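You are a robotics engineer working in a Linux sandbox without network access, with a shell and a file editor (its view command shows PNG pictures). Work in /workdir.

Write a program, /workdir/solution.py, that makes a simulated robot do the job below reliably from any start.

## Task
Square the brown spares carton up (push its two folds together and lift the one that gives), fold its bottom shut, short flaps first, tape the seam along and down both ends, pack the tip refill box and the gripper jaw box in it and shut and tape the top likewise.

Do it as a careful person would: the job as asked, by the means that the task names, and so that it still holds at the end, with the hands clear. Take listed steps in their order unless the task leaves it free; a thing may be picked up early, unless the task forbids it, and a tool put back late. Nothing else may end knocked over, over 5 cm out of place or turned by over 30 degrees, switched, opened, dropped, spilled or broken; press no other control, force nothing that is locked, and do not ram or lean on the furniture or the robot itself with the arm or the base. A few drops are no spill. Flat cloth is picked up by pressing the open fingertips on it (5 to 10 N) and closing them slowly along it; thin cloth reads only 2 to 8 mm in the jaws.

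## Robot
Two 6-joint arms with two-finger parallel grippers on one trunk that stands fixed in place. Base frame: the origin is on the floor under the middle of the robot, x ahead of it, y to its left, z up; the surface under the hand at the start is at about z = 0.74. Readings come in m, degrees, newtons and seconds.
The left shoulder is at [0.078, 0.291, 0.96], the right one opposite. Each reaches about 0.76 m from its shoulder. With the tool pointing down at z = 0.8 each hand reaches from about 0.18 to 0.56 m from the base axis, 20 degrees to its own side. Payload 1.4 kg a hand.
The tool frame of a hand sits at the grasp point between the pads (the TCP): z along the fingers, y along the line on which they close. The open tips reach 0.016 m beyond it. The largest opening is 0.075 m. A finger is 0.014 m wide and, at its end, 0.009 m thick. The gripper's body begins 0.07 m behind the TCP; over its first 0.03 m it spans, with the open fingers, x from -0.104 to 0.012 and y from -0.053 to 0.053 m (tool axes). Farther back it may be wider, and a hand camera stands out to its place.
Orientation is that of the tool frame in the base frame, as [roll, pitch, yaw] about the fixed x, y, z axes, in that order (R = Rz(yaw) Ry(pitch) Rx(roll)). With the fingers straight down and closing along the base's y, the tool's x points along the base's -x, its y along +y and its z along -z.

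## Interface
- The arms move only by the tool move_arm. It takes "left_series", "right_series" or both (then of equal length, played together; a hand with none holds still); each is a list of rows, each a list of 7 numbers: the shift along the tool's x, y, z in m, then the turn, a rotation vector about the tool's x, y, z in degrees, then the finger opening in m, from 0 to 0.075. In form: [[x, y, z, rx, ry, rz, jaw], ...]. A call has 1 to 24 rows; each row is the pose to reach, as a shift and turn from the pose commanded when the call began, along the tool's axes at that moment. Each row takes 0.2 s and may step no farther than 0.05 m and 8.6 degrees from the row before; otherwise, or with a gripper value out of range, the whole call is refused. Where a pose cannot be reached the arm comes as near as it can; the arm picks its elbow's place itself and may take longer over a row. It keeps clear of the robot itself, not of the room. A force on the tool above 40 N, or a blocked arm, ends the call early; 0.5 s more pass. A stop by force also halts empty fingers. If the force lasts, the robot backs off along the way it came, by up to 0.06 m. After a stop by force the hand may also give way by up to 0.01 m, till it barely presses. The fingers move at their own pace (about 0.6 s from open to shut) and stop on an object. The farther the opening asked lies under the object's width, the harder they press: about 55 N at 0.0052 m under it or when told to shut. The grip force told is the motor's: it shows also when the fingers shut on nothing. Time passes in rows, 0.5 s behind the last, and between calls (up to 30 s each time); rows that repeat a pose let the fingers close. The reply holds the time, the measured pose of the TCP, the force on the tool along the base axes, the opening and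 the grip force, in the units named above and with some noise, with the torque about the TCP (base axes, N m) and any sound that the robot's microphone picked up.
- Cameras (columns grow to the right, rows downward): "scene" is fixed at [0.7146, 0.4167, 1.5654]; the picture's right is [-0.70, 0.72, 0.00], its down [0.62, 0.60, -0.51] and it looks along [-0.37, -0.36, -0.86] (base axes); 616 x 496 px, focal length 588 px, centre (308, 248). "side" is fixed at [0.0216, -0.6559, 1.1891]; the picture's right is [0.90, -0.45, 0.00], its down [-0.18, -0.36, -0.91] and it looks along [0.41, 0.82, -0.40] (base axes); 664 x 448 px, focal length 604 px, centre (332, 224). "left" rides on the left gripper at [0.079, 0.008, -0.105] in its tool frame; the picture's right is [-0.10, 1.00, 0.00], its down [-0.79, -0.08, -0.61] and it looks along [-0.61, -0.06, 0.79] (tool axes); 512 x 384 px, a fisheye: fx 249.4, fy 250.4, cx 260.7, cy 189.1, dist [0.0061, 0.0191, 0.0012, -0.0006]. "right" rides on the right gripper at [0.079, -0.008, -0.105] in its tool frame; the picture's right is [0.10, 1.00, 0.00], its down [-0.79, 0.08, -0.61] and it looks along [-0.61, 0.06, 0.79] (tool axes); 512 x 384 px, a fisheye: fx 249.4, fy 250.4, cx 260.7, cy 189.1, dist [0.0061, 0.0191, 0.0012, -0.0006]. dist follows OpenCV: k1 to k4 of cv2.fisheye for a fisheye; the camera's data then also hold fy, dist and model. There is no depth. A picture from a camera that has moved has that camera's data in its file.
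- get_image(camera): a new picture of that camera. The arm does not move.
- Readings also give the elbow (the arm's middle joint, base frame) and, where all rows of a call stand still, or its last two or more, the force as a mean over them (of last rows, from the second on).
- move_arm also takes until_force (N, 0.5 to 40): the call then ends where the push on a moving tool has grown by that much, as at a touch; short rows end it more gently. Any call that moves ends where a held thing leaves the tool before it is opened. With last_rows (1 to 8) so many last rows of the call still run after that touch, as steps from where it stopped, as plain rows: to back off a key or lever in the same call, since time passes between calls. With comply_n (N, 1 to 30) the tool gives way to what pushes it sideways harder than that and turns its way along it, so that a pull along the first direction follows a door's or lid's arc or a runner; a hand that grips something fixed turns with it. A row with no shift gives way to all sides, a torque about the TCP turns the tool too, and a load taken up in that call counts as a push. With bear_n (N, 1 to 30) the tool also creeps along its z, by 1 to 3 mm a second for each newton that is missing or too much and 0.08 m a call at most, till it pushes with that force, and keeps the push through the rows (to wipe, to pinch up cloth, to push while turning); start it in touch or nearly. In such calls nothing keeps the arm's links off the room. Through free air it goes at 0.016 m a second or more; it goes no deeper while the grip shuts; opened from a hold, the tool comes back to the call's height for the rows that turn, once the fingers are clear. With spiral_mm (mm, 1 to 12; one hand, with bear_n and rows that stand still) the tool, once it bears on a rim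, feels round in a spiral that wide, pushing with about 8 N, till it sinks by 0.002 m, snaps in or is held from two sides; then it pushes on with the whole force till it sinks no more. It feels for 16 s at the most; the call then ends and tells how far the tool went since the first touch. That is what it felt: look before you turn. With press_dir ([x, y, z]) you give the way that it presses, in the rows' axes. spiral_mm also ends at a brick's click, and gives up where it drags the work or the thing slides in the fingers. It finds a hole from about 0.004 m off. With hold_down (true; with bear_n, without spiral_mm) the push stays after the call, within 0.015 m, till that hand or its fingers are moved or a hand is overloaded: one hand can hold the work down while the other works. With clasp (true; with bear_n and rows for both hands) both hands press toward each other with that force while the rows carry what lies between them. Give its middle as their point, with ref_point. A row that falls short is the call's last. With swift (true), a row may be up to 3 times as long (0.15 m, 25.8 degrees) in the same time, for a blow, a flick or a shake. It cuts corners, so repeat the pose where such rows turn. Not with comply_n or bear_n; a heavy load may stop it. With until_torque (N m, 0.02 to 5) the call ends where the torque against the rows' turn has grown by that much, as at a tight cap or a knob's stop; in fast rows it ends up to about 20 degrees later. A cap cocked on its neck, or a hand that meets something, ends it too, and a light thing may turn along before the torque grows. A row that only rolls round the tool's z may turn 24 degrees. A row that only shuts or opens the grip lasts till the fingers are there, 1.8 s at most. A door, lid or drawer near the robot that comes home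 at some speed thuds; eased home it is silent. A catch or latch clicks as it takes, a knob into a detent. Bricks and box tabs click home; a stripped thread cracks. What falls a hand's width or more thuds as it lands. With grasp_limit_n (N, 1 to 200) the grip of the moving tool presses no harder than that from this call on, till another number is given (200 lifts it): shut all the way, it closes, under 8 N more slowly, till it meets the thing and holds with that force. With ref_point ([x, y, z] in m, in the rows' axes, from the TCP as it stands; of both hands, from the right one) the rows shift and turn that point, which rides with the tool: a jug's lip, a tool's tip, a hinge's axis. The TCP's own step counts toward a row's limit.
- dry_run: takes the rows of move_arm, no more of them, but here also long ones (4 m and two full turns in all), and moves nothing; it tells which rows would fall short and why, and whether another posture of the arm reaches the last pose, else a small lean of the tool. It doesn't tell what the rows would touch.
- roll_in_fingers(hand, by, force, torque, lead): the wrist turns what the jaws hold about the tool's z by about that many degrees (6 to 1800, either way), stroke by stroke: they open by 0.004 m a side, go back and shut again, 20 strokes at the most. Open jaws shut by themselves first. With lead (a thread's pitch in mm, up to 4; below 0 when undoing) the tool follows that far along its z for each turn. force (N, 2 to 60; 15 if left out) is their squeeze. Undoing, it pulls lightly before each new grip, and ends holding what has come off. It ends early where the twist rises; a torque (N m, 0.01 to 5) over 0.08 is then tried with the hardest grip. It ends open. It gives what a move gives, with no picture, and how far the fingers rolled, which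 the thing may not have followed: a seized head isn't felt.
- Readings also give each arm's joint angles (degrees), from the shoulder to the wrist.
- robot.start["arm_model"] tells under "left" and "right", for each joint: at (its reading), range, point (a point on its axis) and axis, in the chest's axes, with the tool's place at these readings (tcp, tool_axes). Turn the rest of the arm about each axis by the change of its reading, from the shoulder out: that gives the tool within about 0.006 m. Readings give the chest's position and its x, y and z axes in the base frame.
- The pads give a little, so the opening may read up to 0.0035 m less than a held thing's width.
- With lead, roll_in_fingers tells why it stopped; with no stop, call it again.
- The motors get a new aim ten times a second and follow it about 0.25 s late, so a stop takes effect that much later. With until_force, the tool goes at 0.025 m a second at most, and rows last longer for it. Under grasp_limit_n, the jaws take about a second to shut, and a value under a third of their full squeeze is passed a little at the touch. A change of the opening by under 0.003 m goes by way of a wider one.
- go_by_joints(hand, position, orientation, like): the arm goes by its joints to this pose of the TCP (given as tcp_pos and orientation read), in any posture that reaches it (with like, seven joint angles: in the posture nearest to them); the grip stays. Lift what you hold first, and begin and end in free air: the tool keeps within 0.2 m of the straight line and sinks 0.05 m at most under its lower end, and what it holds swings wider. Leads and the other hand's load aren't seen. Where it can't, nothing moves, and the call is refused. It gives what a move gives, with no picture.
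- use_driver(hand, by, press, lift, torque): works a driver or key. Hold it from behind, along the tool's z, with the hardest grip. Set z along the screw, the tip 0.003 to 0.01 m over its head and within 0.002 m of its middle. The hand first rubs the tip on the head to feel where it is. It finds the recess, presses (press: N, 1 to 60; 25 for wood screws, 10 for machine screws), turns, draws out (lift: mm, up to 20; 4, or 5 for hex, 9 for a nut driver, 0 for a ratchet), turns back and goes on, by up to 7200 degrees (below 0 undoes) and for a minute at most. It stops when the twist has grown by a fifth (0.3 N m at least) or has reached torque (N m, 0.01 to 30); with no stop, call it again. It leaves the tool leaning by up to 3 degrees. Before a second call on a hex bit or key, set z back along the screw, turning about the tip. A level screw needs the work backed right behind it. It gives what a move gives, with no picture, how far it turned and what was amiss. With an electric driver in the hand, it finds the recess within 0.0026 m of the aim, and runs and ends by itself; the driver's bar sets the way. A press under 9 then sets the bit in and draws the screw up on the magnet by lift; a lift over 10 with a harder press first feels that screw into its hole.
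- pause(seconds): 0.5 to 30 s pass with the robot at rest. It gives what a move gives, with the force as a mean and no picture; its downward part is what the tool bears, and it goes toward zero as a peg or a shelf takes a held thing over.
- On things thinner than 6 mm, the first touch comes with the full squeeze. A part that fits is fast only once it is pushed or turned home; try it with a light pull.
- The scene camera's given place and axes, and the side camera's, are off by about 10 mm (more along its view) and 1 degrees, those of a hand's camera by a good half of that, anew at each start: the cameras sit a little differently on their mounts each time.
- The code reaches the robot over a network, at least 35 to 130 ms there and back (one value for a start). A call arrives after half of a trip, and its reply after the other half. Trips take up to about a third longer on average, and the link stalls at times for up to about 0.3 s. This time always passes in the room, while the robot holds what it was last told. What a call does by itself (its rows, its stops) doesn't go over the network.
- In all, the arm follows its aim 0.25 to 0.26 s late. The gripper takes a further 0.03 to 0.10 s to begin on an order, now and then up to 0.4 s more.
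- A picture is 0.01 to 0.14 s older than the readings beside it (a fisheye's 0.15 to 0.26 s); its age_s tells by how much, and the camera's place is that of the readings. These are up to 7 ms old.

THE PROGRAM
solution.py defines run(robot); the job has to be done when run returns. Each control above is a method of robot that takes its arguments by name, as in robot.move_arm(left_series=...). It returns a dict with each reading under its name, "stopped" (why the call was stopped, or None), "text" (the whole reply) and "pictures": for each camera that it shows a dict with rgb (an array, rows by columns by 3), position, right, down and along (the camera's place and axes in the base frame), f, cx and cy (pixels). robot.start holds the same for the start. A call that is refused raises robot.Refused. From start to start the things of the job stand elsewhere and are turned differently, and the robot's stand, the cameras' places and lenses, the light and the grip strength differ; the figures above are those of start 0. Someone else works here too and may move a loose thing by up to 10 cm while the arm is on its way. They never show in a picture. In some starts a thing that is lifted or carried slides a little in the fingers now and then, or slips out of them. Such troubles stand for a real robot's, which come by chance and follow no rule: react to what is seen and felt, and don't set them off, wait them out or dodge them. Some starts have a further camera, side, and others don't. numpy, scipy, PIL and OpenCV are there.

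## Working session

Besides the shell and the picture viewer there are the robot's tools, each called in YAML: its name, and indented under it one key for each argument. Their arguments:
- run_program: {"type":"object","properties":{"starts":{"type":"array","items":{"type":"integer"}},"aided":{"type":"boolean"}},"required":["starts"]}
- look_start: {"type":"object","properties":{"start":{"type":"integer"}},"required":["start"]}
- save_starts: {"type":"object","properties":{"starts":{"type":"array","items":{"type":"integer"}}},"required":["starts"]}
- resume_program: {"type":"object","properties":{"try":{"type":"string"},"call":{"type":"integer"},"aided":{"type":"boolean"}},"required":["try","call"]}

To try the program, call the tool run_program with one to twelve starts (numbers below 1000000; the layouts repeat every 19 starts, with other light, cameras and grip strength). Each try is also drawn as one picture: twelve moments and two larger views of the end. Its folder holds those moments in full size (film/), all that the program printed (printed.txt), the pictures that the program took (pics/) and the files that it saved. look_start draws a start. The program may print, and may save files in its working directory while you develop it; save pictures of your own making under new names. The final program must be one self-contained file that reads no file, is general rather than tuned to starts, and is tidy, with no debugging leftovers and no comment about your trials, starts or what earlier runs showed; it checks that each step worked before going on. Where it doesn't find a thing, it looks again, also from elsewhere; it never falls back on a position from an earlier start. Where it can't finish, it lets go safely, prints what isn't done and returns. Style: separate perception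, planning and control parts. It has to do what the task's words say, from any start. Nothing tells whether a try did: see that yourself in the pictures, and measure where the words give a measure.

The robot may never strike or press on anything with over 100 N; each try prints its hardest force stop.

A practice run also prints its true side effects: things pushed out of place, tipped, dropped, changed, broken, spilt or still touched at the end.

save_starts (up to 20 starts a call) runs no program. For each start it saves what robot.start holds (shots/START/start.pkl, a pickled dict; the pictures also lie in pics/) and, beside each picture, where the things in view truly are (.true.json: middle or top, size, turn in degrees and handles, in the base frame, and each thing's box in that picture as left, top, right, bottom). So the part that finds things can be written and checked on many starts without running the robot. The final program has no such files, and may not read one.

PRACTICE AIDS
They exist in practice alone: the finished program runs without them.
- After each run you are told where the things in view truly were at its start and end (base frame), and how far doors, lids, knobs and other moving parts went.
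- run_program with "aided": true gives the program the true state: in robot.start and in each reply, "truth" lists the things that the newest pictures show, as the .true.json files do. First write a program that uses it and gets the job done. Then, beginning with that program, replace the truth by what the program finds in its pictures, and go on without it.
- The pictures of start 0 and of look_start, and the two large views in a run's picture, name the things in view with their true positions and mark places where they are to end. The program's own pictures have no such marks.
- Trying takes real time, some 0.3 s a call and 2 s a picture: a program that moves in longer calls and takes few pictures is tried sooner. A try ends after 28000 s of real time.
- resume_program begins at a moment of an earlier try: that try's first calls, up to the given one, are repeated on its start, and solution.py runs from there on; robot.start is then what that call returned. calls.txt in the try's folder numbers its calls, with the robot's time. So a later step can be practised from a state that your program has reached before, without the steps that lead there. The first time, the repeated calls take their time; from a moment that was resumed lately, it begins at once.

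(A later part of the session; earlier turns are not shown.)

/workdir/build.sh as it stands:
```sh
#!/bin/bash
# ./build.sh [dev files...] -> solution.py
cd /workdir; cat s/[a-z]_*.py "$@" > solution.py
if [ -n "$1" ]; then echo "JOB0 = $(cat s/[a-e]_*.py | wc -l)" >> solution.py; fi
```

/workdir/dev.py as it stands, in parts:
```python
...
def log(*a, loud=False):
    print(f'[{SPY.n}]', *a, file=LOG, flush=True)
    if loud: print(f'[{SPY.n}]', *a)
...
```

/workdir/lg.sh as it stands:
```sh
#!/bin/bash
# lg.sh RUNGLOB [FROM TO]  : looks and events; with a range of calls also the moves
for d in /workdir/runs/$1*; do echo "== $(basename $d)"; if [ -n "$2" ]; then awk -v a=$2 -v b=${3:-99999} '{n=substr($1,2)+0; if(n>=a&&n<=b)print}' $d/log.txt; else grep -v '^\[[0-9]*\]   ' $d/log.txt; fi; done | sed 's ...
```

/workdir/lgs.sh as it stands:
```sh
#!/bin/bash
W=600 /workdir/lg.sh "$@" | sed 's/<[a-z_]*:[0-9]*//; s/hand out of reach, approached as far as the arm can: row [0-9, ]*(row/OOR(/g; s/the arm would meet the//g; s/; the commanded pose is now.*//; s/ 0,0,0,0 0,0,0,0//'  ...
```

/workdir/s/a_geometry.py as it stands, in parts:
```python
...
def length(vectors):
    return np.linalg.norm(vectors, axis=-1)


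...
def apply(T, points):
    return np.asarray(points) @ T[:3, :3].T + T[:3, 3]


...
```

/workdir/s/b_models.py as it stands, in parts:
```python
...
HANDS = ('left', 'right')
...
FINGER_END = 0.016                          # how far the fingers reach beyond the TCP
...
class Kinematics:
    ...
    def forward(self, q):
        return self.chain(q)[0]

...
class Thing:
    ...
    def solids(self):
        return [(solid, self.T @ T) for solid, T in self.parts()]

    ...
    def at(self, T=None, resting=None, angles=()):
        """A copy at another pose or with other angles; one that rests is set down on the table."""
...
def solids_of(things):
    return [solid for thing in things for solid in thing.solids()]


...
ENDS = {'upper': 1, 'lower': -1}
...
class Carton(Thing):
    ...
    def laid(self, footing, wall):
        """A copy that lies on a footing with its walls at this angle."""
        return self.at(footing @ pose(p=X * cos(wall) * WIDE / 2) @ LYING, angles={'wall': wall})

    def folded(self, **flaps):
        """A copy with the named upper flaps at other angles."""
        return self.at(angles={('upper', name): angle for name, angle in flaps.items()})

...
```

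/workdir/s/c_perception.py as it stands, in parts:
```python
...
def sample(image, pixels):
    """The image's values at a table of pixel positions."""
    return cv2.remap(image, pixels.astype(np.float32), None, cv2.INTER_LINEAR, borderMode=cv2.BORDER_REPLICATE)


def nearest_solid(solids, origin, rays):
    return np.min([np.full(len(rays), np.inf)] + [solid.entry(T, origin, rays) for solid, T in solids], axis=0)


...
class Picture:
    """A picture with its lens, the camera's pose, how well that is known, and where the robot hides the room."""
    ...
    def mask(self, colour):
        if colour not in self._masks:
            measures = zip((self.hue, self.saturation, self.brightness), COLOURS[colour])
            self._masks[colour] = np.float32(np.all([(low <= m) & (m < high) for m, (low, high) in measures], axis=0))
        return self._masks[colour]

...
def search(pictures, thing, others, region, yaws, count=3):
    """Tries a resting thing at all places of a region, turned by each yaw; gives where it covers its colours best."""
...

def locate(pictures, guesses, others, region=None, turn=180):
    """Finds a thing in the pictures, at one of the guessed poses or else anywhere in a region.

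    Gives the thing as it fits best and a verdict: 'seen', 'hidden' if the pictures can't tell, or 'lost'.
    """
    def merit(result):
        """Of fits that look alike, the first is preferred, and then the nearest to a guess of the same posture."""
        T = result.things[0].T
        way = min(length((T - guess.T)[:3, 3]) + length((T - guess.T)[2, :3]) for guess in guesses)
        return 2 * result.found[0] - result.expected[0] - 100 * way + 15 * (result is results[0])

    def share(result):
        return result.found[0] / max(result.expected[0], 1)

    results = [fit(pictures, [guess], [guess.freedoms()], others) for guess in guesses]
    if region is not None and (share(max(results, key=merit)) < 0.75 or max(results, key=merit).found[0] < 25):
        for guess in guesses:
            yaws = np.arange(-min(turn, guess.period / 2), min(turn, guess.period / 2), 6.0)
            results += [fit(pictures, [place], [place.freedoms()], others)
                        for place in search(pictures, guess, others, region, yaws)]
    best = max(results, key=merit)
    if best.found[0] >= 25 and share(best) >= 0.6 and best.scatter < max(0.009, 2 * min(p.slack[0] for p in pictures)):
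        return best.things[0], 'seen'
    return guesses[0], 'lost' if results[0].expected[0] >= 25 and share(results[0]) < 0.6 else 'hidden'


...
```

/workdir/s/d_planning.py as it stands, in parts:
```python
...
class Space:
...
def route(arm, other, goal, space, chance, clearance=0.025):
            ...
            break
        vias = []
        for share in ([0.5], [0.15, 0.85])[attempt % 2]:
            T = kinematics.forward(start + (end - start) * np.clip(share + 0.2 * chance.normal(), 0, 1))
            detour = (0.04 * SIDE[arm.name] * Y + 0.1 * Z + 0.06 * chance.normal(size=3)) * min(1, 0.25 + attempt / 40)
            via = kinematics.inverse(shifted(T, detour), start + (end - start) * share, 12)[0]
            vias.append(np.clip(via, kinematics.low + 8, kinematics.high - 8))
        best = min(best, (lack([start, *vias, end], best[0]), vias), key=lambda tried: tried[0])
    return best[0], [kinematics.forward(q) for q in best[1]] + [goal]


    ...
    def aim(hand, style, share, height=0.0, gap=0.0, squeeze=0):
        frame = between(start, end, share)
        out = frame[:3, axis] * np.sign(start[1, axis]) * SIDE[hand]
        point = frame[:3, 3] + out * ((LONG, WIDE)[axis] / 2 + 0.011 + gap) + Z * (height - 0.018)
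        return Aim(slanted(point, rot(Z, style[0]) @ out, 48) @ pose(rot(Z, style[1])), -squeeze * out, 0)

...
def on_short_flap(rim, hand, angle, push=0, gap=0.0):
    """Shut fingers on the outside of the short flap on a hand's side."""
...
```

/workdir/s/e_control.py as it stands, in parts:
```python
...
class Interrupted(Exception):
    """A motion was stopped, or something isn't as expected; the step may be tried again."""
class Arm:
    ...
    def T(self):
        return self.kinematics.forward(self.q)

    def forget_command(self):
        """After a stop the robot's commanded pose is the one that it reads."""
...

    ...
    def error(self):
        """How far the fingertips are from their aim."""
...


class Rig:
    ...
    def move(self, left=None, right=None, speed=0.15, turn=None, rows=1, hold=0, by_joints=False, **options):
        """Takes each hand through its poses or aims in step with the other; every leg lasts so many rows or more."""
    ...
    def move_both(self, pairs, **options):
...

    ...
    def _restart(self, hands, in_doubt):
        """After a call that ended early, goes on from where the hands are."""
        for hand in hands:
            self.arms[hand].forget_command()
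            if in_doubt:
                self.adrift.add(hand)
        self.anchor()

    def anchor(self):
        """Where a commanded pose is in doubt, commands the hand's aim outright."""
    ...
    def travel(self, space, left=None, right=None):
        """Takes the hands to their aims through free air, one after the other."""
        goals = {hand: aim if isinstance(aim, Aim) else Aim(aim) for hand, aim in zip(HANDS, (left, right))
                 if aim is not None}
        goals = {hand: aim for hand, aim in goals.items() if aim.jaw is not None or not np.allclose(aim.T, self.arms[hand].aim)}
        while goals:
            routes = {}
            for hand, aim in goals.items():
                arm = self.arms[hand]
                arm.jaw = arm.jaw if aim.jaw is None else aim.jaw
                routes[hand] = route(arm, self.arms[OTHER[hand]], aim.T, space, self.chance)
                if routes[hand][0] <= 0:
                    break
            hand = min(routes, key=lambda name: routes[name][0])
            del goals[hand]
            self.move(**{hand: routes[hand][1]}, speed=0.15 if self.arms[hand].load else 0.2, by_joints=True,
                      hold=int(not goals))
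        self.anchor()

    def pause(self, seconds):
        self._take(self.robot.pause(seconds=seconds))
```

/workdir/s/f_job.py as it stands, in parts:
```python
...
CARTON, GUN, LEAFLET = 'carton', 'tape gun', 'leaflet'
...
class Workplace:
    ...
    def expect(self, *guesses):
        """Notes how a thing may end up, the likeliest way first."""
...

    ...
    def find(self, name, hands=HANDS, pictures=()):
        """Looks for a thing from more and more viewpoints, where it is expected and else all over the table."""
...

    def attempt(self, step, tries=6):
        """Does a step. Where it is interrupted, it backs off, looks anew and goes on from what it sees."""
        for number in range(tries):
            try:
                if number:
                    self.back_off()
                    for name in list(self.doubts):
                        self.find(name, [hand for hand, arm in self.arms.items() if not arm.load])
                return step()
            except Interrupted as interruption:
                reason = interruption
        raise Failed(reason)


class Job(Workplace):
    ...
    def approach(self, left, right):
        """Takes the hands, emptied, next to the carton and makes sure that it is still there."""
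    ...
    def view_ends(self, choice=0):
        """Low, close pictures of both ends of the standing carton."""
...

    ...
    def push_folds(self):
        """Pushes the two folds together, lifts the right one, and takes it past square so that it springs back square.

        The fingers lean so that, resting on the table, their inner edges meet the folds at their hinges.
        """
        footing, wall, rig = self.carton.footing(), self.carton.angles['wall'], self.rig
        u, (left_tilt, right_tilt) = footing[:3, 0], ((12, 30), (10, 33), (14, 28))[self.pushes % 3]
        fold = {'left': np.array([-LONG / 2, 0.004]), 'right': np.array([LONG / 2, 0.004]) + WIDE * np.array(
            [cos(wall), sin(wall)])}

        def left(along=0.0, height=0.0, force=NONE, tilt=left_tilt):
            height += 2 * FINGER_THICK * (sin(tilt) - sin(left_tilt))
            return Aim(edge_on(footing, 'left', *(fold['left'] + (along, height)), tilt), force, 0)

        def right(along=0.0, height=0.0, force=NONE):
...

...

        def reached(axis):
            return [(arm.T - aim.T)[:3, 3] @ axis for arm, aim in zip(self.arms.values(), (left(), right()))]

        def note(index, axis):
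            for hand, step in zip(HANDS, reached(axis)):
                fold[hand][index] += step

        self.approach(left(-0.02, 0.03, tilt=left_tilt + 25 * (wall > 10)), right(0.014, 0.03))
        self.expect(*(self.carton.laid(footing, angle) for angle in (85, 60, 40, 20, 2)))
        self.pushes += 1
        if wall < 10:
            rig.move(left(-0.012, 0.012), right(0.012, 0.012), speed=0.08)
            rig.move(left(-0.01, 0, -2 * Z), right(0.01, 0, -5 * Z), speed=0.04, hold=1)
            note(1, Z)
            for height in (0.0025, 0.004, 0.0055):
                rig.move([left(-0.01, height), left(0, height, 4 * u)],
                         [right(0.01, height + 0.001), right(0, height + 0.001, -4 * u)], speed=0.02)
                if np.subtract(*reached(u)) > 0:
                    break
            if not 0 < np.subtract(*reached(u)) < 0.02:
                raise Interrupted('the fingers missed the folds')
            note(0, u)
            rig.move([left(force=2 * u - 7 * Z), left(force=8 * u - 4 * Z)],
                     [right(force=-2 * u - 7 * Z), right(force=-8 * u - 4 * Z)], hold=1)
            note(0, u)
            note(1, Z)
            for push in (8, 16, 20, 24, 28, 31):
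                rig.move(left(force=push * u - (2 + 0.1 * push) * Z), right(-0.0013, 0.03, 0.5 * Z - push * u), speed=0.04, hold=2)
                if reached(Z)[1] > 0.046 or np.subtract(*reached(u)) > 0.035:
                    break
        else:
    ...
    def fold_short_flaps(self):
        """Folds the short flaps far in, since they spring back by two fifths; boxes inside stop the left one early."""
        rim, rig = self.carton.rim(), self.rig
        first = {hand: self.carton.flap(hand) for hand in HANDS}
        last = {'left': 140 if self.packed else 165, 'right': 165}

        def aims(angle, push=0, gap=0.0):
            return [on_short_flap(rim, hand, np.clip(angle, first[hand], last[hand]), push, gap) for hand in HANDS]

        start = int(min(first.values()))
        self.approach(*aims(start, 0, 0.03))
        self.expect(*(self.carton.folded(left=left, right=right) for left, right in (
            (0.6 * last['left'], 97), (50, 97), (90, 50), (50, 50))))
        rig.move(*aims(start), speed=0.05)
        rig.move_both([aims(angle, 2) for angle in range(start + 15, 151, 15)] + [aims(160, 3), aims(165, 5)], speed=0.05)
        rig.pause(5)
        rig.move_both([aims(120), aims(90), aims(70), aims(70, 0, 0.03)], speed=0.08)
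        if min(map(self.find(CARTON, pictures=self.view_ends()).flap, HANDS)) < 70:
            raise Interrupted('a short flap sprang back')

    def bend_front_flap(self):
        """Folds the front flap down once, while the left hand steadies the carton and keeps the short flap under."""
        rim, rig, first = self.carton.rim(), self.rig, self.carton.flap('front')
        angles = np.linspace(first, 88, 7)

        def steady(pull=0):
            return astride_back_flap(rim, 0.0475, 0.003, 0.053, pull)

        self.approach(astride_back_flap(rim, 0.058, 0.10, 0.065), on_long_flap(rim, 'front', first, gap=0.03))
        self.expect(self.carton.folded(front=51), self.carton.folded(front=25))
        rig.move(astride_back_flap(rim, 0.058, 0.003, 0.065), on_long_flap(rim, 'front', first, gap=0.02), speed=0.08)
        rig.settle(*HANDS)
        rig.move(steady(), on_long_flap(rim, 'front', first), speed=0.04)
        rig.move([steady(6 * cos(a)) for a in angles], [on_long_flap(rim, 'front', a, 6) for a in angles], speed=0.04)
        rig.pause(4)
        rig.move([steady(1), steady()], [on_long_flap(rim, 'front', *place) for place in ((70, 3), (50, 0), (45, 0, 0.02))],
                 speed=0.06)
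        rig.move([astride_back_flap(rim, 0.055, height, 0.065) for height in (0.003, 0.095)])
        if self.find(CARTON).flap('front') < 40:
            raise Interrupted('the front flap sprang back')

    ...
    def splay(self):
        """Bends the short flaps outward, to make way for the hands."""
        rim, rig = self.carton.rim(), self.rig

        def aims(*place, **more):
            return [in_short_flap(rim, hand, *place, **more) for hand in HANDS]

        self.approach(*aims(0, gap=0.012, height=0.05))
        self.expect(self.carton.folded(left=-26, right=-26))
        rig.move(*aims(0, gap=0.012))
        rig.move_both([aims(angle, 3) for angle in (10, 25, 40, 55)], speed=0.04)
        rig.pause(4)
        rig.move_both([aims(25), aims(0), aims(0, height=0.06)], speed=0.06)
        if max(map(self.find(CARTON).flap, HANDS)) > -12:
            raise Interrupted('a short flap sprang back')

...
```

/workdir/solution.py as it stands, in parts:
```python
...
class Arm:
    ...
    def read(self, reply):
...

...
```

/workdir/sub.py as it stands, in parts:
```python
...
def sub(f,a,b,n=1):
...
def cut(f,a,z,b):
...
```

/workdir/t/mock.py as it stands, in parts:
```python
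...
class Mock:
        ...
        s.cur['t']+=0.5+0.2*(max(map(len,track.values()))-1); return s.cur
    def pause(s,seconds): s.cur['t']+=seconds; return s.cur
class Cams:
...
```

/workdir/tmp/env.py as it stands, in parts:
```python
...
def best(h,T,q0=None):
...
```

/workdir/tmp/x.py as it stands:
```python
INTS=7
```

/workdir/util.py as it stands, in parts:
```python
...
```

```bash
cd /workdir; cp -r s s_bak11; python3 - <<'E'
from sub import *
# --- stops: always anchor later
sub('e','''        """After a call that ended early, goes on from where the hands are."""
        for hand in hands:
            self.arms[hand].forget_command()
            if in_doubt:
                self.adrift.add(hand)
        self.anchor()
''','''        """After a call that ended early, goes on from where the hands are; that is only roughly what is commanded."""
        for hand in hands:
            self.arms[hand].forget_command()
            self.adrift.add(hand)
        if in_doubt:
            self.anchor()
''')
sub('e','''        goals = {hand: aim for hand, aim in goals.items() if aim.jaw is not None or not np.allclose(aim.T, self.arms[hand].aim)}
''','''        goals = {hand: aim for hand, aim in goals.items() if aim.jaw is not None or not np.allclose(aim.T, self.arms[hand].aim)}
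        self.anchor()
''')
sub('e','''                      hold=int(not goals))
        self.anchor()
''','''                      hold=int(not goals))
        self.adrift.update(hand for hand, aim in zip(HANDS, (left, right))
                           if aim is not None and length(self.arms[hand].error()) > 0.016)
        self.anchor()
''')
sub('d','''    return best[0], [kinematics.forward(q) for q in best[1]] + [goal]''',
'''    return max(best[0], clearance - room_at_end[-1]), [kinematics.forward(q) for q in best[1]] + [goal]''')
# --- short flaps
sub('c','''def locate(pictures''','''def cover(picture, carton, others):
    """How many of the rays that should meet the carton show card, less those that don't."""
    origin, rays = picture.T[:3, 3], picture.rays(picture.grid.reshape(-1, 2))
    free = np.minimum(picture.veil.ravel(), nearest_solid(solids_of(others), origin, rays))
    return (2 * sample(picture.mask('card'), picture.grid).ravel() - 1)[nearest_solid(carton.solids(), origin, rays) < free].sum()


def with_short_flaps(pictures, carton, guesses, others):
    """Short flaps show too few edges to be measured: each gets its first guessed angle, unless another fits clearly better."""
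    for flap in product(ENDS, HANDS):
        choices = [carton.at(angles={flap: angle}) for angle in dict.fromkeys(guess.angles[flap] for guess in guesses)]
        carton = choices[0] if len(choices) == 1 else max(choices, key=lambda choice: 12 * (choice is choices[0]) + sum(
            cover(picture, choice, others) for picture in pictures))
    return carton


def locate(pictures''')
sub('c','''        return best.things[0], 'seen'
''','''        if isinstance(best.things[0], Carton):
            return with_short_flaps(list(map(Picture.seen_from, pictures, best.cameras)), best.things[0], guesses, others), 'seen'
        return best.things[0], 'seen'
''')
cut('f','''        first = {hand: self.carton.flap(hand) for hand in HANDS}
        last''','''    def bend_front_flap''','''        first, last = (-32, {'left': 140, 'right': 165}) if self.packed else (-6, dict.fromkeys(HANDS, 165))

        def aims(angle, push=0, gap=0.0):
            return [on_short_flap(rim, hand, min(angle, last[hand]), push, gap) for hand in HANDS]

        self.approach(*aims(first, 0, 0.03))
        self.expect(self.carton)
        rig.move(*aims(first), speed=0.05)
        rig.move_both([aims(angle, 2) for angle in range(first + 15, 151, 15)] + [aims(160, 3), aims(165, 5)], speed=0.05)
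        self.expect(self.carton.folded(**{hand: 0.59 * angle for hand, angle in last.items()}))
        rig.pause(5)
        rig.move_both([aims(120), aims(90), aims(70), aims(70, 0, 0.03)], speed=0.08)
        if min(map(self.find(CARTON, pictures=self.view_ends()).flap, HANDS)) < 70:
            raise Interrupted('a short flap is not folded')

''')
sub('f','''        self.expect(self.carton.folded(left=-26, right=-26))''','''        self.expect(self.carton.folded(left=-24, right=-24))''')
# --- pop
sub('f','((12, 30), (10, 33), (14, 28))','((12, 30), (10, 33), (11, 31))')
cut('f','''        self.approach(left(-0.02, 0.03, tilt=left_tilt + 25''','''            rig.move([left(force=2 * u - 7 * Z)''','''        self.approach(left(-0.02, 0.03, tilt=37 * (wall > 10)), right(0.014, 0.03))
        self.expect(*(self.carton.laid(footing, angle) for angle in (85, 60, 40, 20, 2)))
        self.pushes += 1
        if wall < 10:
            rig.move(left(-0.012, 0.012, tilt=0), right(0.009, 0.012), speed=0.08)
            rig.move(left(-0.012, 0, -4 * Z, 0), right(0.009, 0, -4 * Z), speed=0.04, hold=1)
            note(1, Z, tilt=0)
            for height in (0.002, 0.0035, 0.005):
                rig.move([left(-0.012, height, tilt=0), left(0.012, height, 4 * u, 0)], speed=0.025, hold=1)
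                if np.subtract(*reached(u, tilt=0)) > -0.006:
                    break
            if not -0.006 < np.subtract(*reached(u, tilt=0)) < 0.013:
                raise Interrupted('the fingers missed the folds')
            note(0, u, tilt=0)
''')
sub('f','''        def reached(axis):
            return [(arm.T - aim.T)[:3, 3] @ axis for arm, aim in zip(self.arms.values(), (left(), right()))]

        def note(index, axis):
            for hand, step in zip(HANDS, reached(axis)):''','''        def reached(axis, tilt=left_tilt):
            return [apply(arm.T - aim.T, FINGER_END * Z) @ axis for arm, aim in zip(self.arms.values(), (left(tilt=tilt), right()))]

        def note(index, axis, tilt=left_tilt):
            for hand, step in zip(HANDS, reached(axis, tilt)):''')
sub('f','def attempt(self, step, tries=6)','def attempt(self, step, tries=8)')
E
grep -n "def push_folds" -A48 s/f_job.py | tail -30; C=170 ./lgs.sh 065_start1 128 165
```

```text
333-            return Aim(edge_on(footing, 'right', along, 0.003 + WIDE * sin(angle), 29), -push * u - press * Z)
334-
335-        def reached(axis, tilt=left_tilt):
336-            return [apply(arm.T - aim.T, FINGER_END * Z) @ axis for arm, aim in zip(self.arms.values(), (left(tilt=tilt), right()))]
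337-
338-        def note(index, axis, tilt=left_tilt):
339-            for hand, step in zip(HANDS, reached(axis, tilt)):
340-                fold[hand][index] += step
341-
342-        self.approach(left(-0.02, 0.03, tilt=37 * (wall > 10)), right(0.014, 0.03))
343-        self.expect(*(self.carton.laid(footing, angle) for angle in (85, 60, 40, 20, 2)))
344-        self.pushes += 1
345-        if wall < 10:
346-            rig.move(left(-0.012, 0.012, tilt=0), right(0.009, 0.012), speed=0.08)
347-            rig.move(left(-0.012, 0, -4 * Z, 0), right(0.009, 0, -4 * Z), speed=0.04, hold=1)
348-            note(1, Z, tilt=0)
349-            for height in (0.002, 0.0035, 0.005):
350-                rig.move([left(-0.012, height, tilt=0), left(0.012, height, 4 * u, 0)], speed=0.025, hold=1)
351-                if np.subtract(*reached(u, tilt=0)) > -0.006:
352-                    break
353-            if not -0.006 < np.subtract(*reached(u, tilt=0)) < 0.013:
354-                raise Interrupted('the fingers missed the folds')
355-            note(0, u, tilt=0)
356-            rig.move([left(force=2 * u - 7 * Z), left(force=8 * u - 4 * Z)],
357-                     [right(force=-2 * u - 7 * Z), right(force=-8 * u - 4 * Z)], hold=1)
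358-            note(0, u)
359-            note(1, Z)
360-            for push in (8, 16, 20, 24, 28, 31):
361-                rig.move(left(force=push * u - (2 + 0.1 * push) * Z), right(-0.0013, 0.03, 0.5 * Z - push * u), speed=0.04, hold=2)
362-                if reached(Z)[1] > 0.046 or np.subtract(*reached(u)) > 0.035:
== 065_start1
[128] approach:268 l e[0 4 -2] w0 F[-2 0 -1] | [373 -9 746] y-94 r90 p0 w2 0,-0,0,0
[129] approach:268 r e[-2 2 -1] w0 F[0 1 1] 
[130] approach:269 l e[3 3 -1] w0 F[-2 0 1] r e[-2 2 -2] w0 F[-2 0 1] 
[131] approach:269 l e[-2 0 0] w0 F[-3 0 0] r e[-2 2 0] w0 F[-1 1 -1] 
[132] approach:269 l e[-1 -2 0] w0 F[1 0 -2] r e[-2 -1 -1] w0 F[-1 1 -1] 
[136] L14 confirm:82 carton seen 275/285 s1.8 1s [371 -9 746] y-94 up0.0 w2 err [-1 -1 0] 0.2
[137] push_folds:346 l e[0 -1 -2] w0 F[0 0 1] r e[-1 -3 -3] w0 F[0 1 0] 
[138] push_folds:347 l e[-3 0 -3] w0 F[0 2 8] r e[-2 -8 -5] w0 F[0 -4 9] 
[139] push_folds:350 l e[-3 -12 -1] w0 F[-1 -1 1] r e[-3 -14 -3] w0 F[0 -11 9] | [372 -23 746] y-94 r90 p0 w2 0,-0,0,0
[140] push_folds:350 l e[-4 -4 -2] w0 F[-1 5 1] r e[-7 -4 -1] w0 F[-1 -6 3] | [373 -13 746] y-94 r90 p-0 w2 0,-0,0,0
[141] push_folds:350 l e[-7 -2 -2] w0 F[0 4 1] r e[-8 -2 -2] w0 F[0 -5 0] | [373 -10 746] y-94 r90 p0 w2 0,-0,0,0
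[141] INTERRUPTED push_folds:355 the fingers missed the folds
[143] back_off:224 l e[-7 0 -2] w0 F[-1 1 2] r e[-7 -3 -2] w0 F[1 -3 1] | [373 -10 746] y-93 r90 p-0 w2 0,-0,0,0
[144] back_off:227 l e[-1 -3 -1] w0 F[0 0 -1] | [372 -9 746] y-92 r90 p-0 w2 0,-0,0,0
[145] back_off:227 r e[1 -3 -3] w0 F[0 0 -1] | [372 -9 746] y-92 r90 p0 w2 0,-0,0,0
[146] view:58 l e[-3 2 2] w0 F[2 1 1] 
[147] view:58 r e[-1 -4 0] w0 F[0 1 -1] 
[150] L15 find:69 carton seen 378/381 s2.0 5s [373 -7 746] y-93 up0.0 w2 err [0 2 0] 0.7
[151] approach:268 l e[3 2 -3] w0 F[-2 0 0] 
[152] approach:268 r e[-3 2 1] w0 F[-1 0 2] 
[153] approach:269 l e[1 2 -4] w0 F[2 -1 0] r e[-2 1 -1] w0 F[-2 1 1] 
[154] approach:269 l e[-8 1 -2] w0 F[1 2 -1] r e[-1 1 0] w0 F[-2 0 1] 
[155] approach:269 l e[-5 0 -1] w0 F[1 0 -1] 
[159] L16 confirm:82 carton seen 252/266 s1.8 1s [370 -10 746] y-93 up0.0 w2 err [-3 -1 0] 0.8
[160] push_folds:346 l e[2 -3 0] w0 F[0 0 0] r e[-1 1 1] w0 F[0 0 1] 
[161] push_folds:347 l e[-4 -1 -4] w0 F[1 2 4] r e[-4 -2 -4] w0 F[0 -4 9] 
[162] push_folds:350 l e[-3 6 -2] w0 F[-1 7 4] r e[-6 4 0] w0 F[1 -6 1] | [373 -1 746] y-93 r90 p0 w2 0,-0,0,0
[163] push_folds:350 l e[-4 1 -3] w0 F[-1 5 2] r e[-9 0 -1] w0 F[1 -8 2] | [371 -6 746] y-93 r90 p-0 w2 0,-0,0,0
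[164] push_folds:350 l e[-8 1 -3] w0 F[-1 5 1] r e[-7 0 -1] w0 F[1 -5 0] | [371 -6 746] y-91 r90 p-0 w2 0,-0,0,0
[164] INTERRUPTED push_folds:355 the fingers missed the folds
== 065_start10
[128] drag:311 l e[0 0 -2] w0 F[-1 0 0] r e[5 -4 -2] w0 F[-1 -1 -1] | [379 -1 746] y-91 r90 p0 w2 0,0,0,0
[129] view:58 l e[-1 0 0] w0 F[1 0 1] 
[130] view:58 r e[-4 1 -1] w0 F[1 1 1] 
[133] L13 find:69 carton seen 403/410 s1.8 2s [381 -1 746] y-91 up0.0 w2 err [1 0 0] 0.6
[134] approach:268 l e[1 2 -2] w0 F[-2 0 0] | [379 -1 746] y-90 r90 p0 w2 0,0,0,0
[135] approach:268 r e[-2 -1 -4] w0 F[0 0 1] 
[136] approach:269 l e[4 2 -1] w0 F[-2 0 1] r e[-2 0 -2] w0 F[-1 1 -1] 
[137] approach:269 l e[-1 0 0] w0 F[-1 1 1] r e[-1 0 1] w0 F[-2 1 0] 
[140] L14 confirm:82 carton seen 264/276 s1.8 1s [378 -3 746] y-91 up0.0 w2 err [-2 -2 0] 0.6
[141] push_folds:346 l e[-1 0 0] w0 F[0 1 0] r e[-1 -1 -1] w0 F[0 -1 2] | [379 -1 746] y-91 r90 p0 w2 0,0,0,0
[142] push_folds:347 l e[-4 0 -4] w0 F[0 1 1] r e[-2 -3 -2] w0 F[0 -3 10] 
[143] push_folds:350 l e[-4 1 -1] w0 F[-3 5 2] r e[-4 3 -1] w0 F[0 -6 2] | [379 3 746] y-91 r90 p-0 w2 0,0,0,0
[144] push_folds:357 l e[-4 -1 0] w0 F[-2 8 6] r e[-5 1 1] w0 F[-1 -10 10] | [379 3 746] y-91 r90 p0 w2 0,0,0,0
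[145] push_folds:362 l e[-4 0 0] w0 F[-2 11 6] r e[-3 2 0] w0 F[-1 -8 -1] | [378 4 760] y-91 r90 p5 w2 0,0,0,0
[146] push_folds:362 l e[-4 -4 1] w0 F[-2 17 6] r e[-2 4 2] w0 F[-1 -15 0] | [378 4 761] y-91 r90 p5 w2 0,0,0,0
[147] push_folds:362 l e[-4 -6 1] w0 F[-2 19 8] r e[-3 8 4] w0 F[0 -16 1] | [378 6 762] y-91 r90 p0 w15 0,0,0,0
[148] push_folds:362 l e[-4 -7 2] w0 F[-2 23 8] r e[-2 10 6] w0 F[-1 -20 2] | [378 6 763] y-91 r90 p-0 w16 0,0,0,0
[149] push_folds:362 l e[-4 -9 4] w0 F[-2 28 14] r e[-2 12 9] w0 F[0 -23 3] | [378 6 764] y-91 r90 p-0 w17 0,0,0,0
[150] push_folds:362 l e[-4 -10 5] w0 F[-2 29 13] r e[-2 13 11] w0 F[-1 -25 4] | [378 6 765] y-91 r90 p-0 w18 0,0,0,0
[151] push_folds:369 l e[-4 -3 4] w0 F[-1 7 9] r e[-2 6 3] w0 F[0 -5 0] | [378 12 779] y-91 r90 p1 w28 0,0,0,0
[152] push_folds:369 l e[-4 -2 5] w0 F[0 5 8] r e[-2 -1 -1] w0 F[-1 -5 0] | [378 19 791] y-91 r90 p2 w38 0,0,0,0
[153] push_folds:369 l e[-4 1 2] w0 F[0 5 6] r e[-1 4 2] w0 F[0 -3 1] | [379 43 806] y-91 r90 p0 w64 0,0,0,0
[154] push_folds:369 l e[-4 3 -1] w0 F[0 3 5] r e[-2 7 3] w0 F[-2 -3 4] | [379 67 814] y-92 r90 p-0 w86 0,0,0,0
[155] push_folds:369 l e[-1 5 -2] w0 F[-3 4 3] r e[-4 13 0] w0 F[-2 -2 6] | [380 90 813] y-92 r90 p-1 w106 0,0,0,0
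[156] push_folds:372 l e[4 2 -1] w0 F[-1 0 -1] | [379 91 811] y-92 r90 p-0 w106 0,0,0,0
[157] push_folds:374 r e[-3 8 0] w0 F[-2 0 5] | [380 106 805] y-92 r90 p0 w119 0,0,0,0
[158] push_folds:374 r e[-2 -9 -16] w0 F[-2 -3 1] | [380 121 795] y-91 r90 p-0 w133 0,0,0,0
[159] push_folds:374 r e[1 -8 -2] w0 F[-2 -4 8] | [383 137 793] y-91 r90 p-0 w135 0,0,0,0
[161] push_folds:377 r e[-9 -13 -25] w0 F[2 0 0] | [382 111 812] y-92 r90 p-0 w102 0,0,0,0
[162] push_folds:377 r e[-7 -8 -16] w0 F[2 1 0] | [381 95 814] y-92 r90 p-0 w89 0,0,0,0
[163] push_folds:378 r e[-2 0 -2] w0 F[-1 0 0] 
[164] view:58 l e[-3 3 1] w0 F[1 0 2] 
[165] view:58 r e[0 -2 -1] w0 F[0 0 -1] 
== 065_start11
[128] pick:154 r e[3 0 -1] w50 F[0 1 0] 
[129] pick:154 r e[3 0 1] w50 F[0 1 -2] 
[130] pick:154 r e[0 0 1] w50 F[0 0 -1] 
[131] pick:155 r e[1 0 1] w22 F[1 0 0] 
[132] pick:160 r e[4 0 2] w22 F[-1 0 -4] 
[133] go:142 r e[1 -1 1] w22 F[2 1 -6] 
[134] put:181 r e[-4 1 -1] w22 F[-1 0 -3] 
[135] put:182 r e[0 0 -1] w22 F[-1 1 -4] 
[136] put:183 r e[3 -3 3] w22 F[0 0 0] 
[137] release:173 r e[3 -3 2] w22 F[0 0 3] 
[138] release:174 r e[2 -1 0] w47 F[0 1 2] 
[139] put:186 r e[3 -1 3] w47 F[0 0 -1] 
[142] L13 find:69 tape gun seen 83/101 s2.6 1s [312 -607 769] y0 err [6 -9 0] 1.8
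[143] approach:268 l e[2 -1 -2] w0 F[-4 0 0] 
[145] approach:268 r e[3 2 0] w0 F[-1 -1 0] 
[146] approach:269 l e[6 -4 1] w0 F[3 -1 0] r e[2 3 0] w0 F[1 0 0] 
[147] approach:269 l e[-3 1 -8] w0 F[2 -1 -1] r e[-1 1 0] w0 F[2 0 0] 
[148] approach:269 l e[-2 0 -6] w0 F[2 -1 0] 
[151] L14 confirm:82 carton seen 197/201 s1.8 1s [414 6 746] y-121 up0.0 w2 err [-2 1 0] 0.0
[152] drag:307 l e[3 1 1] w0 F[1 1 7] r e[-3 -3 -1] w0 F[0 -2 13] | [415 5 747] y-122 r90 p-1 w2 0,0,0,0
[153] drag:310 l e[24 6 0] w0 F[4 1 5] r e[-2 1 1] w0 F[-1 -1 8] | [366 -7 746] y-97 r90 p-0 w2 0,0,0,0
[154] drag:311 l e[6 2 -2] w0 F[0 0 0] r e[0 1 1] w0 F[-1 0 -1] | [364 -8 746] y-96 r90 p0 w2 0,0,0,0
[155] view:58 l e[-3 -1 -1] w0 F[1 -1 1] 
[156] view:58 r e[-4 0 -1] w0 F[1 0 0] 
[159] L15 find:69 carton seen 346/358 s1.9 2s [364 -6 746] y-96 up0.0 w2 err [0 2 0] 0.5
[160] approach:268 l e[1 3 -2] w0 F[-3 0 0] 
[161] approach:268 r e[4 0 0] w0 F[-1 0 1] 
[162] approach:269 l e[4 1 -1] w0 F[0 1 0] r e[5 0 0] w0 F[0 0 1] 
[163] approach:269 l e[0 -1 0] w0 F[0 0 -1] r e[2 2 0] w0 F[0 0 1] 
[164] approach:269 r e[-1 0 -1] w0 F[0 -1 1] 
== 065_start12
[128] pick:154 r e[2 0 0] w49 F[0 1 0] 
[129] pick:155 r e[1 0 1] w22 F[1 1 0] 
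[130] pick:160 r e[2 3 0] w22 F[0 0 -5] 
[131] go:142 r e[0 1 0] w22 F[1 0 -5] 
[132] put:181 r e[-6 2 -2] w22 F[2 0 -4] 
[133] put:182 r e[1 2 -3] w22 F[-2 0 -4] 
[134] put:182 r e[2 0 -1] w22 F[0 -1 -5] 
[135] put:182 r e[1 0 0] w22 F[1 0 -5] 
[136] put:183 r e[-3 -1 1] w22 F[-1 0 1] 
[137] release:173 r e[-3 -1 0] w22 F[1 0 2] 
[138] release:174 r e[-4 -1 0] w47 F[0 0 -1] 
[139] put:186 r e[7 -2 3] w47 F[0 -1 -1] 
[142] L13 find:69 tape gun seen 159/181 s2.9 0s [252 -601 769] y-0 err [-3 -7 0] 0.2
[143] approach:268 l e[-3 2 -1] w0 F[0 1 0] 
[144] approach:268 r e[-3 -1 0] w0 F[-1 -1 0] 
[145] approach:269 l e[0 0 -1] w0 F[0 0 -1] r e[0 2 1] w0 F[-2 -1 0] 
[146] approach:269 r e[1 3 1] w0 F[1 1 1] 
[147] approach:269 l e[-3 1 -1] w0 F[-2 0 -1] r e[0 2 0] w0 F[2 1 -1] 
[150] L14 confirm:82 carton seen 238/243 s2.0 1s [379 55 746] y-85 up0.0 w2 err [-1 -1 0] 0.0
[151] drag:307 l e[-4 5 -1] w0 F[0 2 7] r e[-4 -1 0] w0 F[1 0 9] | [381 56 746] y-85 r90 p-0 w2 0,0,0,0
[152] drag:310 l e[2 24 -2] w0 F[0 5 9] r e[5 12 0] w0 F[2 3 4] | [374 2 746] y-88 r90 p-0 w2 0,0,0,0
[153] drag:311 l e[4 5 -2] w0 F[0 0 -1] r e[-1 5 1] w0 F[0 1 -1] | [374 0 746] y-88 r90 p0 w2 0,0,0,0
[154] view:58 l e[-2 -1 1] w0 F[0 -1 1] 
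[155] view:58 r e[1 -2 4] w0 F[0 0 0] 
[158] L15 find:69 carton seen 332/332 s2.1 1s [375 -1 746] y-89 up0.0 w2 err [0 -1 0] 0.7
[159] approach:268 l e[0 1 -2] w0 F[1 0 1] 
[160] approach:268 r e[0 -3 -4] w0 F[0 -1 1] 
[161] approach:269 l e[-2 2 -3] w0 F[-1 0 0] r e[0 -2 -4] w0 F[1 0 0] 
[162] approach:269 l e[1 -1 2] w0 F[-2 -1 0] r e[-2 0 -3] w0 F[2 -1 -2] 
[163] approach:269 l e[2 -1 2] w0 F[1 0 -1] r e[-4 1 0] w0 F[1 -1 -1] 
```

```bash
cd /workdir; export OMP_NUM_THREADS=1; python3 - <<'E'
from sub import *
sub('f','left(0.012, height, 4 * u, 0)]','left(reached(u)[1] + 0.003, height, 4 * u, 0)]')
sub('f','< 0.013:','< 0.012:')
E
cat lg.sh; sed -i 's/def pause(s,seconds)/def go_by_joints(s,**k): raise s.Refused\n    def pause(s,seconds)/' t/mock.py; timeout 500 python3 t/mock.py 4 2>&1 | tail -30
```

```text
#!/bin/bash
# lg.sh RUNGLOB [FROM TO]  : looks and events; with a range of calls also the moves
for d in /workdir/runs/$1*; do echo "== $(basename $d)"; if [ -n "$2" ]; then awk -v a=$2 -v b=${3:-99999} '{n=substr($1,2)+0; if(n>=a&&n<=b)print}' $d/log.txt; else grep -v '^\[[0-9]*\]   ' $d/log.txt; fi; done | sed 's/\[ */[/g; s/  */ /g' | cut -c1-${W:-210}
== 4  shift tip refill box 0,40,-60; shift gripper jaw box -20,-60,-60; shift tape gun 0,-160,0;The carton is packed, shut and taped.
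   calls 486 pics 184 t 1010 cpu 98 gun 0,0,0 place [0.405, -0.035]
   approach:268<true_up:460 route lack right -21
   fold_short_flaps:510<fold_flaps:485 arms 10
   bend_front_flap:527<fold_flaps:492 arms 10
   tape:593<close_end:478 right near stand 10
   approach:268<splay:638 route lack right -35
   approach:268<splay:638 arms -3
   approach:269<splay:638 arms 5
   splay:640<open_wide:650 arms 10
   view:58<find:68 route lack left -10
   approach:268<bend_back_flap:538 right near stand 12
   approach:269<bend_back_flap:538 right near stand 14
   bend_back_flap:544<fold_flaps:494 right near stand 4
```

```bash
cd /workdir; sed -i 's|for d in /workdir/runs/$1\*; do|G=/workdir/runs/$1; [ -d $G ] \|\| G="$G*"; for d in $G; do|' lg.sh; echo "INTS=16" > tmp/x.py; ./build.sh dev.py tmp/x.py
```

```text
(no output)
```

run_program:
  starts: [1,2,3,7,9,11,13,14,15,16,17,18]
  aided: true

```text
start 1: the simulator could not run this start; take another

start 2: the simulator could not run this start; take another

start 3: the simulator could not run this start; take another

start 7: the simulator could not run this start; take another

start 9: the simulator could not run this start; take another

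start 11: the simulator could not run this start; take another

start 13: the simulator could not run this start; take another

start 14: the simulator could not run this start; take another

start 15: the simulator could not run this start; take another

start 16: the simulator could not run this start; take another

start 17: the simulator could not run this start; take another

start 18: the simulator could not run this start; take another
```

```bash
cd /workdir; ls runs | tail -14; ls runs/066* 2>/dev/null | head -20; df -h /workdir | tail -1; du -sh runs; free -g; python3 -c "import ast;ast.parse(open('solution.py').read())"
```

```text
065_start7
065_start9
066_start1
066_start11
066_start13
066_start14
066_start15
066_start16
066_start17
066_start18
066_start2
066_start3
066_start7
066_start9
runs/066_start1:
calib.pkl
log.txt
look001.pkl
look002.pkl
look003.pkl
look004.pkl
look005.pkl
look006.pkl
look007.pkl
look008.pkl
look009.pkl
look010.pkl
look011.pkl
look012.pkl
look013.pkl
look014.pkl
look015.pkl
look016.pkl
look017.pkl
/dev/vda        252G  8.6G   73G  11% /
7.0G	runs
               total        used        free      shared  buff/cache   available
Mem:               3           0           2           0           0           3
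Swap:              0           0           0
```

```bash
cd /workdir; for d in runs/066*; do echo "$(basename $d) $(stat -c %y $d/log.txt | cut -c12-19) $(tail -1 $d/log.txt | cut -c1-90)"; done; grep -H "INTERRUPTED\|\] tape \[" runs/066*/log.txt | sed 's/runs\///; s/\/log.txt//; s/INTERRUPTED//; s/:[0-9]*</</' | cut -c1-130; dmesg 2>/dev/null | tail -5
```

```text
066_start1 21:55:29 [588]   approach:269<bend_back_flap:538 l e[-2  0 -1] w0 F[-1  0 -1] 
066_start11 21:54:03 [598]   view:58<find:68 r e[-3 -1 -1] w0 F[-2  1 -1] 
066_start13 21:55:55 [641]   bend_back_flap:541<fold_flaps:494 l e[ 6  9 -4] w0 F[0 2 6] r e[ 1 -1 -1] w0 F[-4 
066_start14 21:54:09 [623] L61 find:69<swing:441 carton seen 1s [422 -37 795] y-34 up1.0 w93 -1,97,1,83 90,97,9
066_start15 21:55:37 [609]   approach:269<bend_front_flap:522 l e[ 1 -1 -1] w65 F[ 0  0 -2] 
066_start16 21:55:49 [603]   approach:269<bend_front_flap:522 r e[-3  1 -1] w0 F[0 0 0] 
066_start17 21:54:05 [589]   view:58<find:68 r e[ 3  2 -2] w0 F[-1 -2 -2] | [421 -37 793] y-34 r0 p0 w93 0,95,-
066_start18 21:55:57 [598]   approach:269<bend_back_flap:538 l e[-3  0 -3] w0 F[ 0  0 -1] r e[-1  1 -1] w0 F[-1
066_start2 21:55:47 [578]   approach:269<bend_back_flap:538 l e[-1  1  0] w0 F[-1  0  1] 
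066_start3 21:54:09 [629] L62 find:69<bend_front_flap:532 carton seen 2s [431 -42 795] y-34 up1.0 w92 51,97,-0
066_start7 21:54:02 [613]   approach:268<fold_short_flaps:504 l e[-5  3 -5] w0 F[ 0 -1  1] 
066_start9 21:55:22 [624]   view:58<find:68 r e[-1 -1 -2] w0 F[-2  1 -1] 
066_start1:[332] tape [100. 100. 100.]
066_start11:[361] tape [100. 100. 100.]
066_start13:[380] tape [100. 100. 100.]
066_start14:[111]  confirm<pick:149 the gripper jaw box has moved
066_start14:[398] tape [100. 100. 100.]
066_start15:[342] tape [100.  94. 100.]
066_start15:[452]  pick<shift:205 the fingers met the tip refill box
066_start16:[350] tape [100.  95. 100.]
066_start17:[362] tape [100. 100. 100.]
066_start18:[349] tape [100. 100. 100.]
066_start2:[324] tape [100. 100. 100.]
066_start2:[479]  confirm<pick:149 the gripper jaw box has moved
066_start3:[382] tape [100. 100.  nan]
066_start3:[387] tape [100. 100.  70.]
066_start7:[91]  go<put:180 stopped in row 8 (right hand): the held thing left the tool; the commanded pose is now the measured on
066_start7:[198]  square_up:297 the carton did not open
066_start7:[426] tape [100. 100. 100.]
066_start9:[366] tape [100. 100. 100.]
```

```bash
cd /workdir; for d in runs/066*; do echo "== $(basename $d)"; grep "  push_folds" $d/log.txt | sed 's/<[a-z_]*:[0-9]*//; s/\[ */[/g; s/  */ /g; s/push_folds//; s/ w0//g; s/ 0,[-0,]*$//; s/|.* w/| w/' | grep -E ":(347|350|356|361) " | cut -c1-90 | awk '{k=$2; if (k==":361") {printf " %s", $NF; next}; print}'; echo; done; C=150 ./lgs.sh 066_start15 445 470
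```

```text
== 066_start1
[139] :347 l e[0 -2 -3] F[0 0 10] r e[-3 -4 -4] F[0 -2 8] 
[140] :350 l e[-4 4 0] F[-2 7 0] | w2
[141] :356 l e[-8 0 0] F[1 5 5] r e[-4 3 1] F[-2 -6 8] | w2
 w2 w2 w2 w17 w18 w18
== 066_start11
[166] :347 l e[-1 -2 -3] F[1 0 8] r e[-4 0 -4] F[0 -3 8] 
[167] :350 l e[-3 4 0] F[0 6 -1] | w2
[168] :356 l e[-6 -1 1] F[2 6 6] r e[-4 2 0] F[0 -9 10] | w2
 w2 w16 w16 w18 w19 w20
== 066_start13
[142] :347 l e[-5 0 -4] F[1 2 8] r e[-4 3 -4] F[0 -3 6] 
[143] :350 l e[-1 0 1] F[0 5 1] | w2
[144] :356 l e[-6 -1 0] F[1 6 6] r e[-4 2 1] F[-1 -10 6] | w2
 w2 w16 w17 3] w18 w18
== 066_start14
[204] :347 l e[0 -2 -2] F[0 1 9] r e[-5 1 -6] F[0 -2 5] 
[205] :350 l e[-1 -1 1] F[-2 4 0] | w2
[206] :356 l e[-6 -1 0] F[0 6 4] r e[-5 2 0] F[0 -8 6] | w2
 w2 w15 w16 w18 w18 w22
== 066_start15
[119] :347 l e[1 1 -2] F[0 0 10] r e[-3 -3 -1] F[0 -2 7] 
[120] :350 l e[3 0 1] F[-1 5 0] | w2
[121] :356 l e[-1 1 0] F[1 6 3] r e[-3 3 1] F[0 -7 9] | w2
 w2 w2 w2 w18 w18 w20
== 066_start16
[156] :347 l e[3 1 -2] F[1 1 9] r e[-3 1 -4] F[0 -2 7] 
[157] :350 l e[2 0 1] F[-1 4 0] | w2
[158] :356 l e[-2 1 0] F[1 6 6] r e[-4 1 0] F[0 -10 9] | w2
 w2 w2 w17 w19 w21 w23
== 066_start17
[164] :347 l e[2 -3 -3] F[1 2 8] r e[-1 -3 -2] F[0 -1 8] 
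[165] :350 l e[-1 -1 2] F[-1 5 2] | w2
[166] :356 l e[-4 -2 0] F[0 6 3] r e[-2 3 1] F[1 -7 10] | w2
 w2 w2 w16 w17 w18 w19
== 066_start18
[155] :347 l e[1 -4 -2] F[2 1 7] r e[-4 2 -5] F[0 -2 7] 
[156] :350 l e[-5 1 1] F[-1 6 -1] | w2
[157] :356 l e[-8 -1 0] F[1 6 5] r e[-4 2 1] F[-1 -9 5] | w2
 w2 w16 w16 w17 w19 w22
== 066_start2
[134] :347 l e[4 -4 -2] F[1 1 8] r e[-2 -4 -3] F[-1 -1 8] 
[135] :350 l e[-1 -2 1] F[-1 5 0] | w2
[136] :356 l e[-6 -1 0] F[0 5 3] r e[-2 3 1] F[0 -4 6] | w2
 w2 w2 w2 w18 w19 w22
== 066_start3
[189] :347 l e[-2 -2 -3] F[0 0 8] r e[-3 -4 -2] F[0 -3 10] 
[190] :350 l e[-4 1 0] F[-2 5 0] | w2
[191] :356 l e[-8 0 1] F[1 5 7] r e[-4 3 1] F[-1 -6 8] | w2
 w2 w2 w16 w17 w18 w19
== 066_start7
[171] :347 l e[-4 -3 -2] F[1 0 8] r e[-3 -4 -5] F[0 -3 10] 
[172] :350 l e[-1 -3 1] F[0 4 1] | w2
[173] :356 l e[-5 -1 1] F[1 7 4] r e[-3 3 1] F[-2 -5 6] | w2
 w2 0] w14 w15 w16 w2[226] :347 l e[-2 -3 -3] F[1 1 10] r e[-5 1 -5] F[0 -3 8] 
[227] :350 l e[-2 -1 1] F[-1 6 0] | w2
[228] :356 l e[-6 -1 0] F[2 6 5] r e[-5 2 0] F[0 -9 8] | w3
 w6 w15 w16 w17 w19 w24
== 066_start9
[167] :347 l e[3 -4 -3] F[0 0 9] r e[-4 2 -3] F[1 -2 6] 
[168] :350 l e[-1 -2 1] F[-2 6 2] | w2
[169] :356 l e[-5 -2 0] F[0 6 1] r e[-4 2 0] F[-1 -10 9] | w2
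 w2 w16 w17 w18 w21 w25
== 066_start15
[446] L41 find:69 carton seen 3s [359 0 795] y-91 up1.0 w93 1,-24,1,-24 90,97,90,97 err [1 1 1] 0.1 truew93 1,-20,0,-21 90,93,90,93
[447] go:142 l e[-1 7 1] w74 F[-3 -1 0] 
[448] go:142 r e[-2 -1 0] w0 F[2 0 1] 
[451] L42 confirm:82 tip refill box seen 74/74 s2.7 0s [597 371 761] y-167 err [1 1 0] 0.5
[452] pick:151 l e[-4 5 16] w74 F[-1 0 6] 
[452] INTERRUPTED pick:153 the fingers met the tip refill box
[454] back_off:224 l e[0 0 14] w74 F[-1 -2 5] r e[-2 -2 0] w0 F[1 0 1] | [358 -2 793] y-91 r-0 p0 w93 1,-20,0,-21
[455] back_off:227 l e[-1 3 -6] w74 F[0 1 0] | [358 -2 793] y-91 r0 p0 w93 1,-20,0,-21
[456] view:58 l e[-5 1 -2] w74 F[2 0 0] 
[459] L43 find:69 tip refill box seen 112/112 s3.3 1s [601 375 761] y-166 err [3 5 0] 0.1
[460] go:142 l e[-4 0 1] w74 F[-5 0 0] | [358 -2 793] y-91 r-0 p0 w93 1,-20,0,-21
[463] L44 confirm:82 tip refill box seen 89/89 s2.6 0s [602 375 761] y-166 err [3 4 0] 0.2
[464] pick:151 l e[-2 -1 1] w74 F[0 1 0] 
[465] pick:154 l e[-1 0 -2] w74 F[-4 -1 1] | [358 -2 793] y-91 r0 p0 w93 1,-20,0,-21
[466] pick:155 l e[0 0 -2] w51 F[-3 -1 1] 
[467] pick:160 l e[0 1 -4] w51 F[0 0 -1] 
[468] go:142 l e[0 1 3] w51 F[-3 -1 -1] 
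[469] put:181 l e[-1 0 2] w51 F[1 -1 0] 
[470] put:182 l e[-2 0 -7] w51 F[1 -1 0] 
```

```bash
cd /workdir; export OMP_NUM_THREADS=1; C=120 ./lgs.sh 066_start7 174 186;  cat > /tmp/a.py <<'E'
exec(open('t/env.py').read())
for d in sorted(glob.glob('runs/066*')):
    out=[]
    for l in open(d+'/log.txt'):
        if 'push_folds:361' in l:
            e=[np.array(x.split(),float) for x in re.findall(r' e\[([^\]]*)\]',l)]; w=re.search(r'\| .* w(\d+)',l)
            out.append(f"{e[1][1]-e[0][1]:.0f},{e[1][2]:.0f}{'*' if w and int(w[1])>10 else ' '}")
    print(d[9:],*[f'{o:7}' for o in out])
E
python3 /tmp/a.py
```

```text
== 066_start7
[174] push_folds:361 l e[-4 0 0] w0 F[1 7 3] r e[-3 1 1] w0 F[0 -7 -1] | [358 -10 761] y-95 r90 p5 w2 0,0,0,0
[175] push_folds:361 l e[-4 -4 1] w0 F[2 13 3] r e[-2 4 2] w0 F[0 -14 0] 
[176] push_folds:361 l e[-4 -5 1] w0 F[2 16 3] r e[-2 8 3] w0 F[-1 -16 0] | [358 -8 761] y-95 r90 p0 w14 0,0,0,0
[177] push_folds:361 l e[-4 -7 1] w0 F[3 19 4] r e[-2 9 5] w0 F[-1 -18 1] | [358 -8 762] y-95 r90 p-0 w15 0,0,0,0
[178] push_folds:361 l e[-5 -9 1] w0 F[1 22 5] r e[-1 11 7] w0 F[-2 -21 2] | [358 -8 763] y-95 r90 p-0 w16 0,0,0,0
[179] push_folds:361 l e[-8 -86 32] w0 F[0 7 3] r e[-3 51 26] w0 F[0 -9 -3] | [362 35 773] y-96 r90 p9 w2 0,0,-0,-0
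[180] push_folds:368 l e[13 -29 15] w0 F[0 0 0] r e[-1 25 13] w0 F[0 0 -2] | [364 47 747] y-96 r90 p-0 w3 0,-0,0,0
[181] push_folds:368 l e[12 -20 12] w0 F[0 -1 1] r e[0 15 6] w0 F[0 0 -1] 
[182] push_folds:368 l e[6 -15 7] w0 F[0 0 4] r e[-1 14 4] w0 F[1 -1 0] | [364 47 746] y-96 r90 p-0 w2 0,-0,0,0
[183] push_folds:368 l e[6 -13 7] w0 F[-1 1 4] r e[-2 10 0] w0 F[-2 -1 -1] 
[184] push_folds:368 l e[5 -9 7] w0 F[0 0 4] r e[-2 0 -20] w0 F[-2 -1 0] | [363 48 746] y-95 r90 p-0 w2 0,-0,0,0
[185] push_folds:371 l e[4 1 -2] w0 F[0 0 0] | [362 48 746] y-95 r90 p-0 w2 0,-0,0,0
[186] push_folds:373 r e[-5 -10 -23] w0 F[-2 -2 0] 
start1 1,0     6,1     9,3     14,6*   17,7*   20,10* 
start11 2,3     10,4*   14,7*   18,10*  22,12*  24,14* 
start13 3,0     10,4*   15,8*   17,9    21,11*  23,12* 
start14 3,1     10,3*   14,6*   17,10*  21,11*  27,19* 
start15 1,1     7,3     10,5    15,7*   18,9*   21,13* 
start16 2,2     7,5     13,7*   16,10*  20,14*  23,20* 
start17 0,-1    4,2     10,4*   14,7*   18,9*   20,11* 
start18 2,1     11,4*   13,6*   16,9*   21,13*  25,19* 
start2 1,0     7,4     9,5     15,7*   19,11*  23,17* 
start3 0,1     6,3     11,6*   14,7*   18,9*   21,12* 
start7 1,1     8,2     13,3*   16,5*   20,7*   137,26  3,0     9,3*    12,5*   15,7*   19,12*  26,21* 
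start9 1,-1    9,4*    12,6*   15,10*  19,15*  24,24* 
```

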